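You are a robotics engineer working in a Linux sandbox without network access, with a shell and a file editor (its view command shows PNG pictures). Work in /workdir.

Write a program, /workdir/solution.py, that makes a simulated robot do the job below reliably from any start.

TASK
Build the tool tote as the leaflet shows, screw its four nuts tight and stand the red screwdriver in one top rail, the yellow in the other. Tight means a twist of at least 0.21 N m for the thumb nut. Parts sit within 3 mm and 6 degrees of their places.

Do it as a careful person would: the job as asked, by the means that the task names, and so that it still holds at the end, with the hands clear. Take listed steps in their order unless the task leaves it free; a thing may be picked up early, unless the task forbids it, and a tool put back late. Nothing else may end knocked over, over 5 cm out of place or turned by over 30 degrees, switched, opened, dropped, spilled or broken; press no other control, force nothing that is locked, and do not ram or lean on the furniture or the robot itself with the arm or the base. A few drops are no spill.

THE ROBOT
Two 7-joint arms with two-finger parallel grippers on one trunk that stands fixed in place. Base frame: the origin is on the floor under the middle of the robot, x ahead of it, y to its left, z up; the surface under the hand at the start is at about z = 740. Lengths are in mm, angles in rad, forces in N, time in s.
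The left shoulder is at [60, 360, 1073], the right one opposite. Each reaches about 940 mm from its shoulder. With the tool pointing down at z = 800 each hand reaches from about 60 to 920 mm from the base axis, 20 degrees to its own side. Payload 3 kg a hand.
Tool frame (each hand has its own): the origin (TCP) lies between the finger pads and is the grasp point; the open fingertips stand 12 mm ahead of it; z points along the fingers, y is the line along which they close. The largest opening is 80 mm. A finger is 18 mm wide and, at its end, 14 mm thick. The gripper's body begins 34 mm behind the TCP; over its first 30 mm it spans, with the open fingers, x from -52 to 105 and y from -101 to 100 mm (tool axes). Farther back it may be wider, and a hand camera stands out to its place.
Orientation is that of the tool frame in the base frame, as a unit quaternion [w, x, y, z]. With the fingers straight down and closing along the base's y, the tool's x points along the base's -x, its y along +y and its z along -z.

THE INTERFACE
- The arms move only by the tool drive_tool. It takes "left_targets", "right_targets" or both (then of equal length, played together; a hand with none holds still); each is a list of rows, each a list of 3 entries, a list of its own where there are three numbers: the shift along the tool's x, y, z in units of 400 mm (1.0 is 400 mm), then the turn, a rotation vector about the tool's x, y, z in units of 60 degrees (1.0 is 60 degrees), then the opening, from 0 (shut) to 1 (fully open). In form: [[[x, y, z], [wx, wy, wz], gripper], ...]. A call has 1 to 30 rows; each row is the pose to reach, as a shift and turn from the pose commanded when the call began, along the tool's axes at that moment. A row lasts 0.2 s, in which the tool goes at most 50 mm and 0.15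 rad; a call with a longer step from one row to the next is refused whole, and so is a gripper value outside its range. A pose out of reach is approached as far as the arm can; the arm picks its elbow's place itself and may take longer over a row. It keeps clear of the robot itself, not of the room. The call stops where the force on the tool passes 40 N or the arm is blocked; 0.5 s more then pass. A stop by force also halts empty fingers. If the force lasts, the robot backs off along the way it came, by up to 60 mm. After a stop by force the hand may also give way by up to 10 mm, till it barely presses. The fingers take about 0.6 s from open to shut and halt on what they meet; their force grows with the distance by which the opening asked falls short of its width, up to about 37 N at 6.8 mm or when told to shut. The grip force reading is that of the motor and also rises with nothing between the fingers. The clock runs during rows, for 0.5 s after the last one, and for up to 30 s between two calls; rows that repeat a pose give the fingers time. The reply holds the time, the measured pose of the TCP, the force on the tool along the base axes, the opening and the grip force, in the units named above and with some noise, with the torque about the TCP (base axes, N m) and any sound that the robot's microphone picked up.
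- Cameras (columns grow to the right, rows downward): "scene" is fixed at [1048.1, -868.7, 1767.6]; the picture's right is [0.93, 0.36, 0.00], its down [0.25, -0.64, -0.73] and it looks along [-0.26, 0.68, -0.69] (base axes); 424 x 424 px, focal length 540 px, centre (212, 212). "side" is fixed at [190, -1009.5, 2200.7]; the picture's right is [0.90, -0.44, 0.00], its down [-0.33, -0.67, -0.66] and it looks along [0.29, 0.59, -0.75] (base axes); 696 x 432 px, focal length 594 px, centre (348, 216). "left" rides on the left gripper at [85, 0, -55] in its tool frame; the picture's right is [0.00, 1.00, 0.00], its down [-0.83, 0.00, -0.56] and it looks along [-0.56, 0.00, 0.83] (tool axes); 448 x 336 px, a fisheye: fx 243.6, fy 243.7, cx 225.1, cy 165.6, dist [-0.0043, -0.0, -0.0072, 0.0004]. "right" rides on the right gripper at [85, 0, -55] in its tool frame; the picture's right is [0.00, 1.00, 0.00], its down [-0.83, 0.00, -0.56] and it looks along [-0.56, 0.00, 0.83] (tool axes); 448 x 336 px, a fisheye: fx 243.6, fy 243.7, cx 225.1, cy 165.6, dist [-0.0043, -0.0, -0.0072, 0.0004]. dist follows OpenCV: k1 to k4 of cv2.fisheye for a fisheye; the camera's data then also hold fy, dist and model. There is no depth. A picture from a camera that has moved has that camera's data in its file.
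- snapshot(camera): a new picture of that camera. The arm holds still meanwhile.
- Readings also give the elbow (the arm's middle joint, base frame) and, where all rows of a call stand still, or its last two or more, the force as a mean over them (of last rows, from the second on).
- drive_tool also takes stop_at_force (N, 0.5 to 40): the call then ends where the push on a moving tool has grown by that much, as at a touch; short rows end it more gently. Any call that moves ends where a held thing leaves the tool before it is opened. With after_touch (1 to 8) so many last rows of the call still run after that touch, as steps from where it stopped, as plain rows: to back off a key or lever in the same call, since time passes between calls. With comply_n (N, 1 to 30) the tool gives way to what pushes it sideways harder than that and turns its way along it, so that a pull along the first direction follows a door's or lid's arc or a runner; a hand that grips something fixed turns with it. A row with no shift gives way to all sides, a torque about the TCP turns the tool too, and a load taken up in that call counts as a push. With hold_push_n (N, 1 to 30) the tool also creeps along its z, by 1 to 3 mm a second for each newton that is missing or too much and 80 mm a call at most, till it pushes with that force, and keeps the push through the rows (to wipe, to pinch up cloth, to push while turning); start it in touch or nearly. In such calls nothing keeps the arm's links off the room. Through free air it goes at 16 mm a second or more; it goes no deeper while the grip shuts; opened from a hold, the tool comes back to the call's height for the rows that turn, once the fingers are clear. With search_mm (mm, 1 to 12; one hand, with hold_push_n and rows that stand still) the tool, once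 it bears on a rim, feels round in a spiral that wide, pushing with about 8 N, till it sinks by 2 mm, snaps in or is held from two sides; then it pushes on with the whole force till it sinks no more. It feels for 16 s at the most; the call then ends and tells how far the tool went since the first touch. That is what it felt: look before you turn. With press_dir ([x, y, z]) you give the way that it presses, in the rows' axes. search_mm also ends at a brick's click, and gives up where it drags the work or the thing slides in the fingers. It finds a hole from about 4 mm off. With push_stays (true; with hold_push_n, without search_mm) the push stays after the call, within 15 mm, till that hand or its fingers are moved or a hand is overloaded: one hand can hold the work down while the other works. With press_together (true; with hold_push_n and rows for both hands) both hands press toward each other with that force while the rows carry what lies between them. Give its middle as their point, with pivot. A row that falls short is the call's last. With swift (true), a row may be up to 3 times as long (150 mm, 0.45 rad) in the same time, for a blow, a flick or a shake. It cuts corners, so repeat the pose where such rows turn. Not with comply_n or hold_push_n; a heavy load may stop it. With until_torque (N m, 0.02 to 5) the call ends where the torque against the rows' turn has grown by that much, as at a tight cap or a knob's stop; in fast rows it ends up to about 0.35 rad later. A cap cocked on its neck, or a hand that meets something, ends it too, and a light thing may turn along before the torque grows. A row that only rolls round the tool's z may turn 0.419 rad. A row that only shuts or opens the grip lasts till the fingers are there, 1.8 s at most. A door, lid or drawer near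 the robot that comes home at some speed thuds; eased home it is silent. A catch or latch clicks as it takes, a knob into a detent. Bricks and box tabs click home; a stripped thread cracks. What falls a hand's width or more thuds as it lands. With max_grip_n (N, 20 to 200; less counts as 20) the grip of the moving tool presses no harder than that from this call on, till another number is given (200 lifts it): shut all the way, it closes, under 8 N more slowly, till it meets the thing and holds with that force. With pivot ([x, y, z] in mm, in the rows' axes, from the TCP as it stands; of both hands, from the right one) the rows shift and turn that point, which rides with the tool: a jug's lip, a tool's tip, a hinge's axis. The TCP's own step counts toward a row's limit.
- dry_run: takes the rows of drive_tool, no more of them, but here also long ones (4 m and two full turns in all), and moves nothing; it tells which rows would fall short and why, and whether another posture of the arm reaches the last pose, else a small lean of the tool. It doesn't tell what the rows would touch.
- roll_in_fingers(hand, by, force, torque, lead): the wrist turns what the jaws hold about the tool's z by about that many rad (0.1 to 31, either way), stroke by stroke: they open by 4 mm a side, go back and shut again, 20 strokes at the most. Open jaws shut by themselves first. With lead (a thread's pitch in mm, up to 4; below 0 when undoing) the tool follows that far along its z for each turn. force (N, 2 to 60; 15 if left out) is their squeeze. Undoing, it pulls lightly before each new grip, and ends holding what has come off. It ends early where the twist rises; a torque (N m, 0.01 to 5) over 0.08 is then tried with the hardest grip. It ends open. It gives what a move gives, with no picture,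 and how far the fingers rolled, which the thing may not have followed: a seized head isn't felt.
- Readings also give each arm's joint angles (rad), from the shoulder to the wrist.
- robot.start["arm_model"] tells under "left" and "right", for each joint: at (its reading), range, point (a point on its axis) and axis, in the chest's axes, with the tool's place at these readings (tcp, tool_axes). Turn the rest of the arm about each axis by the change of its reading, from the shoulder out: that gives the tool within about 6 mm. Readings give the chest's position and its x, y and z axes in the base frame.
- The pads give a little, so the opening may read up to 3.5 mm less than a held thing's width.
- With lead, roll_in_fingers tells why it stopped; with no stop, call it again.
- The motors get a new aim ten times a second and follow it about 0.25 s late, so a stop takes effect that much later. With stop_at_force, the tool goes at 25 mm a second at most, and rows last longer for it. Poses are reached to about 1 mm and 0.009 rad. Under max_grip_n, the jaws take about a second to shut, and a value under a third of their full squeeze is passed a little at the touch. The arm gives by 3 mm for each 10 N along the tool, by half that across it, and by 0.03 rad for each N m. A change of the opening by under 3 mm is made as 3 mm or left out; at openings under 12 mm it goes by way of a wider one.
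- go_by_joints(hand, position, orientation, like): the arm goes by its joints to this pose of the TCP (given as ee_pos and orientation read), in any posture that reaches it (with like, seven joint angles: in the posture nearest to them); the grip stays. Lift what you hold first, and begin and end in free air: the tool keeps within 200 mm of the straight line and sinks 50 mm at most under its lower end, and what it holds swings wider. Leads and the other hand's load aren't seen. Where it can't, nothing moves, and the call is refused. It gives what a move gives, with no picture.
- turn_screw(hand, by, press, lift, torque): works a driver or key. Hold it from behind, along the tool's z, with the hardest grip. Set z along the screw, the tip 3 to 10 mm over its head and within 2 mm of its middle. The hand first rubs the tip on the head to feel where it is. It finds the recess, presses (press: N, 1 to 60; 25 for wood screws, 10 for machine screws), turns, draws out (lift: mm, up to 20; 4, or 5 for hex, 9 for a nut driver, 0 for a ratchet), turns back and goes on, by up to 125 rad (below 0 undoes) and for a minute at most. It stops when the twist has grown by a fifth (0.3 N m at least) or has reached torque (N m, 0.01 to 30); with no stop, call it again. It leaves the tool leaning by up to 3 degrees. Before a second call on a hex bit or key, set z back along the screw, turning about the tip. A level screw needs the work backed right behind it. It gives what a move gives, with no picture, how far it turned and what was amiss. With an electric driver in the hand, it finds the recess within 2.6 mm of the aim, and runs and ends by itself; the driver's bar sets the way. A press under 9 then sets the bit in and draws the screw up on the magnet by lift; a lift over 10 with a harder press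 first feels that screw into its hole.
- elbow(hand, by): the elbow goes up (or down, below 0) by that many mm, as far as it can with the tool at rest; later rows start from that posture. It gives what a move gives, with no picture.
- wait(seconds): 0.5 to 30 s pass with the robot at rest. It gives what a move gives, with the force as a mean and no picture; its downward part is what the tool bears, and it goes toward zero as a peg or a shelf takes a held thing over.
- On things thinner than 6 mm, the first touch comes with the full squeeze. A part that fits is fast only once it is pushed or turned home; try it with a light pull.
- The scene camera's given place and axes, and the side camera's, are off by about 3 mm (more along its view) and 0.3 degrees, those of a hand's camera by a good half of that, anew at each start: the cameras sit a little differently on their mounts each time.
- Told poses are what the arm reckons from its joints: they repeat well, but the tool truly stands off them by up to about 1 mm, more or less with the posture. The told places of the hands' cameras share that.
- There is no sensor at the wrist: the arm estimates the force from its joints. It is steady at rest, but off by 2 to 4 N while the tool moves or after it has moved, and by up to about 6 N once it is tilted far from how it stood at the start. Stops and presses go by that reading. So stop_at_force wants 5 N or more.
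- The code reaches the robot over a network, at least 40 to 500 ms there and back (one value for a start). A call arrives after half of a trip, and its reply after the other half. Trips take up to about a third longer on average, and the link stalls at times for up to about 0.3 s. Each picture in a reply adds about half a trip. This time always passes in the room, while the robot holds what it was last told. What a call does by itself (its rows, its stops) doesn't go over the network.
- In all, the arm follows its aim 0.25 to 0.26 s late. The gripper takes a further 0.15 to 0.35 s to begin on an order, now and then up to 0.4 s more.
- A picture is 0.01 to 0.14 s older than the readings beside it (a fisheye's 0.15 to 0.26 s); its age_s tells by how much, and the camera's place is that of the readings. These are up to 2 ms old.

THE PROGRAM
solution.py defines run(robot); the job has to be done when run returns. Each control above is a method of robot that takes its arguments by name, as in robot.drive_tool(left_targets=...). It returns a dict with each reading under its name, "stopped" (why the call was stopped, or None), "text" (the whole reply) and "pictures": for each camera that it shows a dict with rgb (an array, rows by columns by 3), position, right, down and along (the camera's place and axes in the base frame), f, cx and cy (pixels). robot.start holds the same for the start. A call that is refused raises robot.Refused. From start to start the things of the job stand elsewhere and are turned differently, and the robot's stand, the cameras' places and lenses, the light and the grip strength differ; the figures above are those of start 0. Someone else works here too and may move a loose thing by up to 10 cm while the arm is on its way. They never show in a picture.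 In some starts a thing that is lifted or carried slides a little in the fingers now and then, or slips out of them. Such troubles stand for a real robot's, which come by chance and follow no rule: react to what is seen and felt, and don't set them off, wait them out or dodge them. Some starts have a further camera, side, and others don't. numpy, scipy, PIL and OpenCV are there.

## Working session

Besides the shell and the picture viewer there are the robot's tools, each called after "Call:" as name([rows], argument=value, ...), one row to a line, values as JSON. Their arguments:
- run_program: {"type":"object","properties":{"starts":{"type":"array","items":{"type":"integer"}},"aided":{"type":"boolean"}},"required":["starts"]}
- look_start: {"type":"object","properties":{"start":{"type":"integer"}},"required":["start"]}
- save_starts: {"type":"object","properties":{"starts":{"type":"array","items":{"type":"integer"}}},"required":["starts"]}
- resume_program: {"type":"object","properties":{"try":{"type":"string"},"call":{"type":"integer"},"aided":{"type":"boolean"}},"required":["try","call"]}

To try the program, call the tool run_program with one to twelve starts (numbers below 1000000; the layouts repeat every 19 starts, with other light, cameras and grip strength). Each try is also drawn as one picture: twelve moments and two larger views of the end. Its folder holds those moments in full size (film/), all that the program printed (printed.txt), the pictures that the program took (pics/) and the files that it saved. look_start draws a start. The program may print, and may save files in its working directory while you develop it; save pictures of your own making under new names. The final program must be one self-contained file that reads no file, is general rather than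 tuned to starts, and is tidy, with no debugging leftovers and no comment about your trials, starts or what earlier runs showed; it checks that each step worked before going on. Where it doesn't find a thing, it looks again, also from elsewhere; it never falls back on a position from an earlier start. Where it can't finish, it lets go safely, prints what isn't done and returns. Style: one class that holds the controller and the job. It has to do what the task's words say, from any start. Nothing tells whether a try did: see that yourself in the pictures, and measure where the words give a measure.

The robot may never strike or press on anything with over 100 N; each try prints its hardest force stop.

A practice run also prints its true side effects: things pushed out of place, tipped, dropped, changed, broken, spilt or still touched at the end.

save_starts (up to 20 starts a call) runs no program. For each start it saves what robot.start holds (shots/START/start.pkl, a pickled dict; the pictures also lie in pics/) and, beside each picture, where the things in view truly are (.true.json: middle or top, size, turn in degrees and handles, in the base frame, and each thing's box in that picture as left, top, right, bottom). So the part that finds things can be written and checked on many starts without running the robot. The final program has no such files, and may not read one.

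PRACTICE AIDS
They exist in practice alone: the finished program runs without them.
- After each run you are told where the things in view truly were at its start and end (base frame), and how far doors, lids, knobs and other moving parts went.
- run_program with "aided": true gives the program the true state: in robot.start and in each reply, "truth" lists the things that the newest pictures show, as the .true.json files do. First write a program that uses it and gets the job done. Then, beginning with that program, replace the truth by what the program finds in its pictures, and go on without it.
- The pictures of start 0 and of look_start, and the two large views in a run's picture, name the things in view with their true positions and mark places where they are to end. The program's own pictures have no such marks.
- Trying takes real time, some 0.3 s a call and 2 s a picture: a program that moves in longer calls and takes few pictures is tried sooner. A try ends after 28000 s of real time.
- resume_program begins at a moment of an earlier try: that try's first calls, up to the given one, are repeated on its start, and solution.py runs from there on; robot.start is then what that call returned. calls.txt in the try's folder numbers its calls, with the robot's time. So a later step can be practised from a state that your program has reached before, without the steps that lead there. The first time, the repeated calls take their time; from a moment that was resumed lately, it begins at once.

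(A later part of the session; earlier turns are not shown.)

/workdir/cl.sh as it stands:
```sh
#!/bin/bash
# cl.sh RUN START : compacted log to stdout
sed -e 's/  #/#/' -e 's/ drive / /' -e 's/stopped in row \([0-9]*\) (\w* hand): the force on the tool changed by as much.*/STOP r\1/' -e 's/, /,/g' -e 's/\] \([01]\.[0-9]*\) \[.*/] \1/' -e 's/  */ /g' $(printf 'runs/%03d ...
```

```bash
cd /workdir; grep -E '^(CURVE|GRIP|height|Trouble|.*Error)' runs/019_start3/log.txt; grep -i 'sound\|crack\|click' runs/019_start3/log.txt | cut -c1-250| head; grep ^NUT runs/019_start3/log.txt | awk '{printf "%s ", $3}'
```

```text
height nut 5.464527208833147
height nut pushed 5.464527208833147
height nut turned 5.051258072411088
GRIP 200
CURVE 5.892 [0.02, 0.04, 0.15] -0.1 44.1 26.7
CURVE 5.933 [0.07, 0.09, 0.15] -0.1 43.7 26.7
CURVE 5.975 [0.23, 0.25, 0.35] -0.1 43.8 26.7
CURVE 6.017 [0.26, 0.33, 0.34] -0.2 44.7 26.7
CURVE 6.058 [0.4, 0.36, 0.34] -0.1 44.6 26.7
CURVE 6.1 [0.25, 0.15, 0.23] -0.3 43.9 26.2
CURVE 6.142 [0.37, 0.36, 0.43] -0.3 44.1 26.5
CURVE 6.183 [0.73, 0.57, 0.74] -0.6 44.3 26.5
CURVE open 0.13
CURVE 6.225 [0.64, 0.6, 0.43] -0.3 43.6 27.0
CURVE 6.267 [0.31, 0.31, 0.51] -0.3 43.9 26.5
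CURVE 6.308 [0.69, 0.58, 0.52] -0.4 44.2 27.0
CURVE 6.35 [0.19, 0.16, 0.42] -0.3 43.7 26.5
CURVE 6.392 [0.86, 0.42, 0.55] -0.2 43.7 27.0
CURVE 6.433 [0.32, 0.36, 0.6] -0.2 43.9 26.5
CURVE 6.475 [0.89, 0.61, 0.55] -0.2 44.3 27.0
CURVE 6.517 [0.4, 0.41, 0.12] -0.3 43.7 26.5
CURVE open 0.1
CURVE 6.558 [0.67, 0.64, 0.54] -0.3 43.7 27.0
CURVE 6.6 [0.41, 0.13, 0.33] -0.3 44.0 26.5
CURVE 6.642 [0.65, 0.7, 0.73] -0.4 44.4 27.0
CURVE 6.683 [0.61, 0.51, 0.28] -0.2 43.3 26.5
CURVE 6.725 [0.41, 0.84, 0.64] -0.1 43.9 27.0
CURVE 6.767 [0.53, 0.54, 0.34] -0.1 43.7 26.7
CURVE open 0.24
height nut 5.478415827290178
height nut pushed 5.478415827290178
height nut turned 5.439382846126705
GRIP 20
CURVE 5.892 [0.25, 0.16, 0.26] -0.1 16.9 27.0
CURVE 5.933 [0.21, 0.2, 0.23] -0.3 17.3 27.0
CURVE 5.975 [0.23, 0.25, 0.22] -0.2 21.2 26.7
CURVE 6.017 [0.13, 0.25, 0.25] -0.0 20.9 26.7
CURVE 6.058 [0.41, 0.45, 0.4] 0.0 20.4 26.7
CURVE 6.1 [0.44, 0.41, 0.46] 0.1 21.2 26.7
CURVE 6.142 [0.31, 0.49, 0.4] -0.1 21.5 27.3
CURVE open 0.26
CURVE 6.183 [0.26, 0.41, 0.41] -0.2 19.7 27.3
CURVE 6.225 [0.36, 0.16, 0.41] -0.4 17.0 26.7
CURVE 6.267 [0.32, 0.22, 0.38] -0.4 19.8 27.3
CURVE 6.308 [0.4, 0.12, 0.47] -0.2 16.5 26.7
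CURVE 6.35 [0.4, 0.42, 0.43] -0.1 19.7 27.3
CURVE 6.392 [0.28, 0.29, 0.49] -0.2 16.8 26.7
CURVE 6.433 [0.58, 0.33, 0.26] -0.3 19.7 27.3
CURVE open 0.22
CURVE 6.475 [0.6, 0.44, 0.4] -0.2 19.6 27.3
CURVE 6.517 [0.39, 0.14, 0.41] -0.3 17.5 26.7
CURVE 6.558 [0.46, 0.51, 0.3] -0.3 20.0 27.3
CURVE 6.6 [0.4, 0.36, 0.48] -0.2 16.9 26.7
CURVE 6.642 [0.43, 0.33, 0.37] -0.1 20.1 27.3
CURVE 6.683 [0.4, 0.39, 0.22] -0.1 17.1 26.7
CURVE 6.725 [0.37, 0.31, 0.36] -0.3 19.8 27.3
CURVE open 0.19
CURVE 6.767 [0.53, 0.5, 0.44] -0.2 19.3 27.3
CURVE open 0.16
height nut 5.476289078862578
height nut pushed 5.476289078862578
height nut turned 5.157179561145426
GRIP 28
CURVE 5.892 [0.19, 0.22, 0.19] -0.2 25.7 27.3
CURVE 5.933 [0.24, 0.26, 0.23] -0.2 25.0 27.3
CURVE 5.975 [0.15, 0.29, 0.18] -0.2 24.8 27.3
CURVE 6.017 [0.34, 0.35, 0.36] -0.0 25.1 27.3
CURVE 6.058 [0.27, 0.48, 0.36] -0.0 25.2 27.3
CURVE 6.1 [0.28, 0.31, 0.22] -0.0 24.3 27.0
CURVE 6.142 [0.33, 0.34, 0.5] -0.2 25.9 26.7
CURVE 6.183 [0.45, 0.5, 0.55] -0.2 28.2 27.0
CURVE open 0.24
CURVE 6.225 [0.32, 0.32, 0.22] -0.1 24.8 27.0
CURVE 6.267 [0.07, 0.43, 0.32] -0.3 25.0 27.0
CURVE 6.308 [0.31, 0.42, 0.43] -0.3 24.9 27.0
CURVE 6.35 [0.32, 0.41, 0.46] -0.2 24.2 27.0
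CURVE 6.392 [0.51, 0.33, 0.27] -0.1 25.4 27.0
CURVE 6.433 [0.48, 0.46, 0.65] -0.1 24.1 26.7
CURVE 6.475 [0.52, 0.51, 0.3] -0.2 24.9 27.0
CURVE 6.517 [0.33, 0.45, 0.56] -0.1 23.9 26.7
CURVE open 0.26
CURVE 6.558 [0.45, 0.33, 0.35] -0.2 26.5 27.0
CURVE 6.6 [0.25, 0.38, 0.49] -0.4 24.8 26.7
CURVE 6.642 [0.41, 0.34, 0.31] -0.4 26.6 27.3
CURVE 6.683 [0.06, 0.37, 0.46] -0.2 24.8 26.7
CURVE 6.725 [0.55, 0.31, 0.52] -0.2 27.0 27.3
CURVE 6.767 [0.44, 0.29, 0.36] -0.2 24.4 26.7
CURVE open 0.26
4.88 4.78 -1.48 -1.19 -1.22 -1.19 -1.08 -1.58 -0.91 0.04 -0.24 -0.59 -1.21 -1.32 -1.26 -1.01 -1.45 -0.23 0.02 -0.05 -0.66 -1.16 -1.27 -1.09 -1.02 -1.44 -0.25 0.07 -0.24 5.88 5.29 -0.65 -0.08 -0.05 -0.19 -0.32 -0.8 -1.02 -1.29 -1.23 -0.26 -0.3 -0.24 -0.39 -0.84 -1.11 -1.18 -1.21 -0.32 -0.21 -0.26 -0.45 -0.82 -1.24 -1.39 -1.28 -0.21 -0.24 -0.11 5.33 5.51 -0.52 -0.53 -0.42 -0.3 -0.2 -0.37 -1.31 -1.13 -1.07 -1.05 -0.75 -0.63 -0.33 -0.11 -0.23 -1.39 -1.08 -1.08 -1.04 -0.81 -0.6 -0.35 -0.07 -0.33 -1.49 -1.24 -0.02 
```

```bash
cd /workdir
for s in 3 13; do ./cl.sh 15 $s | sed -n '/== ck16/,$p' | grep -v ' pic ' | grep -A3 -B3 'height rail' | sed 's/ T=\[[^]]*\]//' | cut -c1-150 | head -44; echo; done; grep -h '^height' runs/01[25]_start*/log.txt | awk '{printf "%s%s:%s ", substr($2,1,2), $3, $4}'
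```

```text
#405 t=653.2 r [2] p=[741.8,-73.8,868.8] F=[0.9,-1.3,1.7] w=51.0 g=43.9 
#406 t=654.2 r [2] p=[742.7,-73.7,868.6] F=[1.0,-1.1,1.3] w=51.0 g=44.0 
#407 t=657.2 r [12,7] p=[742.3,-73.3,844.1] F=[-2.0,-2.5,5.1] w=51.0 g=43.4 
height rail 0 -0.7
#408 t=659.0 r [2] p=[742.2,-73.3,844.0] F=[1.0,-0.8,0.0] w=64.0 g=0.0 
#409 t=660.9 r [6] p=[741.9,-72.9,886.0] F=[0.8,-0.7,-0.1] w=64.0 g=0.0 
tote right [-0.06 -0.13 -0.61 -0.03 0.11 0.01] 0.47
--
#430 t=691.2 r [2] p=[571.4,75.0,869.4] F=[1.6,-0.6,-0.7] w=51.0 g=44.1 
#431 t=692.2 r [2] p=[571.2,75.0,869.0] F=[1.0,-0.6,-0.9] w=51.0 g=44.1 
#432 t=694.5 r [12,7] p=[571.8,75.5,853.9] F=[4.7,0.2,-0.1] w=51.0 g=44.2 STOP r8
height rail 0 8.5
#433 t=695.9 r [4] p=[571.0,75.1,857.9] F=[3.3,-0.4,-2.4] w=51.0 g=43.7 
tote right [ 0.49 0.71 -0.1 -0.01 0.01 0.25] 0.78
held rail [ 0.11 0.02 -0.06 0.13 -0.45 -0.04] 0.75
--
#437 t=699.3 r [2] p=[570.8,75.0,858.8] F=[4.3,0.8,-0.7] w=51.0 g=44.0 
#438 t=700.3 r [2] p=[570.7,74.7,859.0] F=[4.4,1.8,-1.6] w=51.0 g=44.3 
#439 t=701.8 r [9,7] p=[570.2,74.7,853.8] F=[4.5,0.3,-0.7] w=51.0 g=43.5 STOP r4
height rail 1 8.7
#440 t=703.2 r [4] p=[569.8,74.0,858.4] F=[2.8,0.3,-1.6] w=51.0 g=43.5 
tote right [0.09 0.72 0.1 0.01 0.08 0.41] 0.78
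held rail [ 0.16 0.04 -0.03 0.12 -0.45 0.05] 0.85
miss 0.16 0.1
#442 t=705.0 r [9,7] p=[569.2,74.1,854.1] F=[2.0,-1.0,0.7] w=51.0 g=43.5 STOP r4
height rail 2 9.1
#443 t=706.5 r [4] p=[569.0,74.0,859.0] F=[0.8,-1.2,0.1] w=51.0 g=44.2 
tote right [-0.11 0.43 0.08 -0.03 0.01 0.23] 0.81
held rail [ 0.03 0.01 -0.05 0.18 -0.18 -0. ] 0.87
--
miss 1.29 -1.7
#455 t=716.6 r [2] p=[564.9,71.2,858.2] F=[3.9,1.9,-0.6] w=51.0 g=44.0 
#456 t=719.1 r [9,7] p=[565.0,71.0,843.6] F=[2.7,-0.4,0.5] w=51.0 g=43.6 STOP r9
height rail 3 -1.5
#457 t=720.6 r [2] p=[565.1,71.1,843.6] F=[2.2,-1.1,0.4] w=64.0 g=0.0 
#458 t=722.4 r [6] p=[566.5,71.5,888.5] F=[1.7,0.1,0.9] w=64.0 g=0.0 
tote right [ 0.17 1.09 -0.29 0.16 0.03 0.41] 0.52

#388 t=750.8 r [2] p=[614.5,97.3,866.6] F=[-1.0,-0.3,-1.5] w=51.3 g=38.7 
#389 t=752.0 r [2] p=[614.3,97.2,866.4] F=[-1.3,-0.1,-1.7] w=51.3 g=38.9 
#390 t=755.2 r [12,7] p=[614.9,97.4,842.7] F=[0.2,0.7,-1.1] w=51.3 g=39.0 STOP r12
height rail 0 0.3
#391 t=756.8 r [2] p=[614.9,97.4,842.7] F=[-0.1,0.8,-0.8] w=64.2 g=0.0 
#392 t=758.6 r [5] p=[614.8,97.4,887.1] F=[-0.2,-0.3,-1.2] w=64.2 g=0.0 
tote right [-0.25 0.14 0.16 -0.02 0.27 -0.12] 0.48
--
#414 t=793.5 r [2] p=[551.6,-101.9,872.1] F=[0.5,-0.5,-1.7] w=51.3 g=38.5 
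#415 t=794.7 r [2] p=[551.5,-101.9,873.2] F=[0.0,-0.2,-1.4] w=51.3 g=38.8 
#416 t=796.8 r [12,7] p=[551.6,-101.2,863.2] F=[0.0,0.4,0.7] w=51.3 g=38.7 STOP r6
height rail 0 14.6
#417 t=798.4 r [4] p=[551.2,-101.1,868.1] F=[0.5,-0.4,-2.1] w=51.3 g=38.3 
tote right [-0.1 -0.2 -0.36 -0.1 0.01 0.03] 0.82
held rail [ 0.4 -0.14 -0.03 0.05 -0.73 0.06] 0.8
--
#421 t=802.7 r [2] p=[551.3,-102.0,868.6] F=[-0.1,-0.2,-1.2] w=51.3 g=38.7 
#422 t=803.9 r [2] p=[552.3,-101.7,868.3] F=[-0.4,0.0,-0.9] w=51.3 g=38.7 
#423 t=806.3 r [11,7] p=[553.1,-101.9,854.0] F=[1.5,0.6,0.7] w=51.3 g=39.0 STOP r8
height rail 1 5.6
#424 t=808.0 r [4] p=[552.1,-101.4,859.1] F=[-0.1,0.1,-0.9] w=51.3 g=38.7 
tote right [ 0.33 0.4 0.25 -0.13 -0.24 -0.33] 0.74
held rail [ 0.35 0.17 -0.37 0.08 -0.33 -0.04] 0.87
--
miss 1.69 -0.1
#439 t=823.6 r [2] p=[544.8,-99.1,857.0] F=[4.1,-1.8,-0.9] w=51.3 g=38.9 
#440 t=825.2 r [7,7] p=[544.6,-98.8,853.9] F=[2.7,-1.9,-0.6] w=51.3 g=38.9 STOP r4
height rail 2 7.0
#441 t=826.8 r [4] p=[543.3,-98.9,858.5] F=[2.3,-0.4,-2.2] w=51.3 g=39.0 
tote right [-0.59 1.83 0.02 0.01 -0.02 -0.76] 0.77
held rail [ 0.03 -0.05 0.03 0.03 -0.2 0.05] 0.78
--
#445 t=831.1 r [2] p=[543.4,-98.7,858.9] F=[1.6,0.4,-1.3] w=51.3 g=38.6 
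#446 t=832.3 r [2] p=[543.7,-98.1,858.9] F=[1.4,-1.1,-0.7] w=51.3 g=38.6 
#447 t=834.0 r [8,7] p=[543.0,-98.3,854.0] F=[-0.3,0.6,0.2] w=51.3 g=38.8 STOP r5
height rail 3 7.0
#448 t=835.6 r [4] p=[543.1,-98.1,859.2] F=[2.8,1.1,-1.6] w=51.3 g=38.7 
tote right [-0.22 0.2 -0.23 0.02 0.12 -0.03] 0.78
held rail [-0.01 -0.07 -0.01 0.09 -0.02 0.03] 0.69
--
#450 t=837.5 r [2] p=[542.6,-98.4,859.5] F=[3.5,1.6,-2.2] w=51.3 g=38.1 
#451 t=838.8 r [2] p=[542.7,-98.5,859.7] F=[3.1,1.6,-2.0] w=51.3 g=38.8 
#452 t=840.6 r [8,7] p=[542.7,-98.5,853.8] F=[1.5,0.8,-1.5] w=51.3 g=38.7 STOP r5
height rail 4 6.6

po0:91.8 po1:0.9 po0:0.2 po0:1.1 po0:0.1 sh0:2.3 sh1:1.8 sh0:39.8 sh1:44.2 sh2:47.9 sh3:47.3 sh4:48.6 sh5:48.7 sh6:48.6 sh7:49.1 po0:0.6 po0:0.5 po0:0.6 po0:1.0 sh0:0.4 sh0:0.2 lo0:0.7 lo0:1.1 di0:1.9 di0:11.4 di1:10.9 di2:9.9 di3:8.6 di4:9.7 di5:9.7 di6:9.5 di7:9.8 po0:0.3 po0:-0.5 po0:0.6 po0:0.3 sh0:2.6 sh1:2.4 sh2:2.2 sh3:2.5 sh4:2.1 sh5:1.8 sh0:3.1 sh1:2.9 sh2:3.0 sh3:2.9 sh4:2.8 sh5:3.6 sh6:4.4 sh7:4.9 po0:0.5 po0:0.6 po0:0.0 po0:0.5 po0:-0.5 po0:0.7 po0:0.4 sh0:1.1 sh0:2.0 lo0:0.3 lo0:-0.5 di0:1.1 di0:1.2 ha0:4.1 ha1:1.0 ra0:0.3 ra0:14.6 ra1:5.6 ra2:7.0 ra3:7.0 ra4:6.6 ra5:-3.1 po0:0.6 po0:0.2 po0:-0.5 po0:-0.1 po0:0.8 po0:-0.1 po0:4.0 po1:-0.2 sh0:1.4 sh0:1.3 lo0:1.5 lo0:0.6 di0:4.9 di1:0.5 di0:1.5 ha0:0.2 ra0:-0.7 ra0:8.5 ra1:8.7 ra2:9.1 ra3:-1.5 
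```

```bash
cd /workdir; ls; ls src x; wc -l src/*
```

```text
__pycache__
ba.py
base.txt
cam.py
cl.sh
dry.py
dry.sh
ed.py
lg.sh
mk.sh
off.py
pics
rect.py
rs.py
runs
sh.py
shots
solution.py
src
start0
t.py
tl.py
tl.sh
v
w.py
x
src:
10_geometry.py
20_parts.py
30_vision.py
35_find.py
40_paths.py
50_arms.py
55_look.py
60_plan.py
65_handle.py
70_nuts.py
80_job.py
dev.txt

x:
e1.txt
e2.txt
e3.txt
e4.txt
e5.txt
full.txt
o1
o2
roll.txt
tmp.txt
w0.pkl
w1.pkl
w10.pkl
w11.pkl
w12.pkl
w13.pkl
w14.pkl
w15.pkl
w16.pkl
w17.pkl
w18.pkl
w2.pkl
w3.pkl
w4.pkl
w5.pkl
w6.pkl
w7.pkl
w8.pkl
w9.pkl
  186 src/10_geometry.py
  169 src/20_parts.py
  161 src/30_vision.py
  105 src/35_find.py
   82 src/40_paths.py
  178 src/50_arms.py
  191 src/55_look.py
  191 src/60_plan.py
  246 src/65_handle.py
   46 src/70_nuts.py
   39 src/80_job.py
   25 src/dev.txt
 1619 total
```

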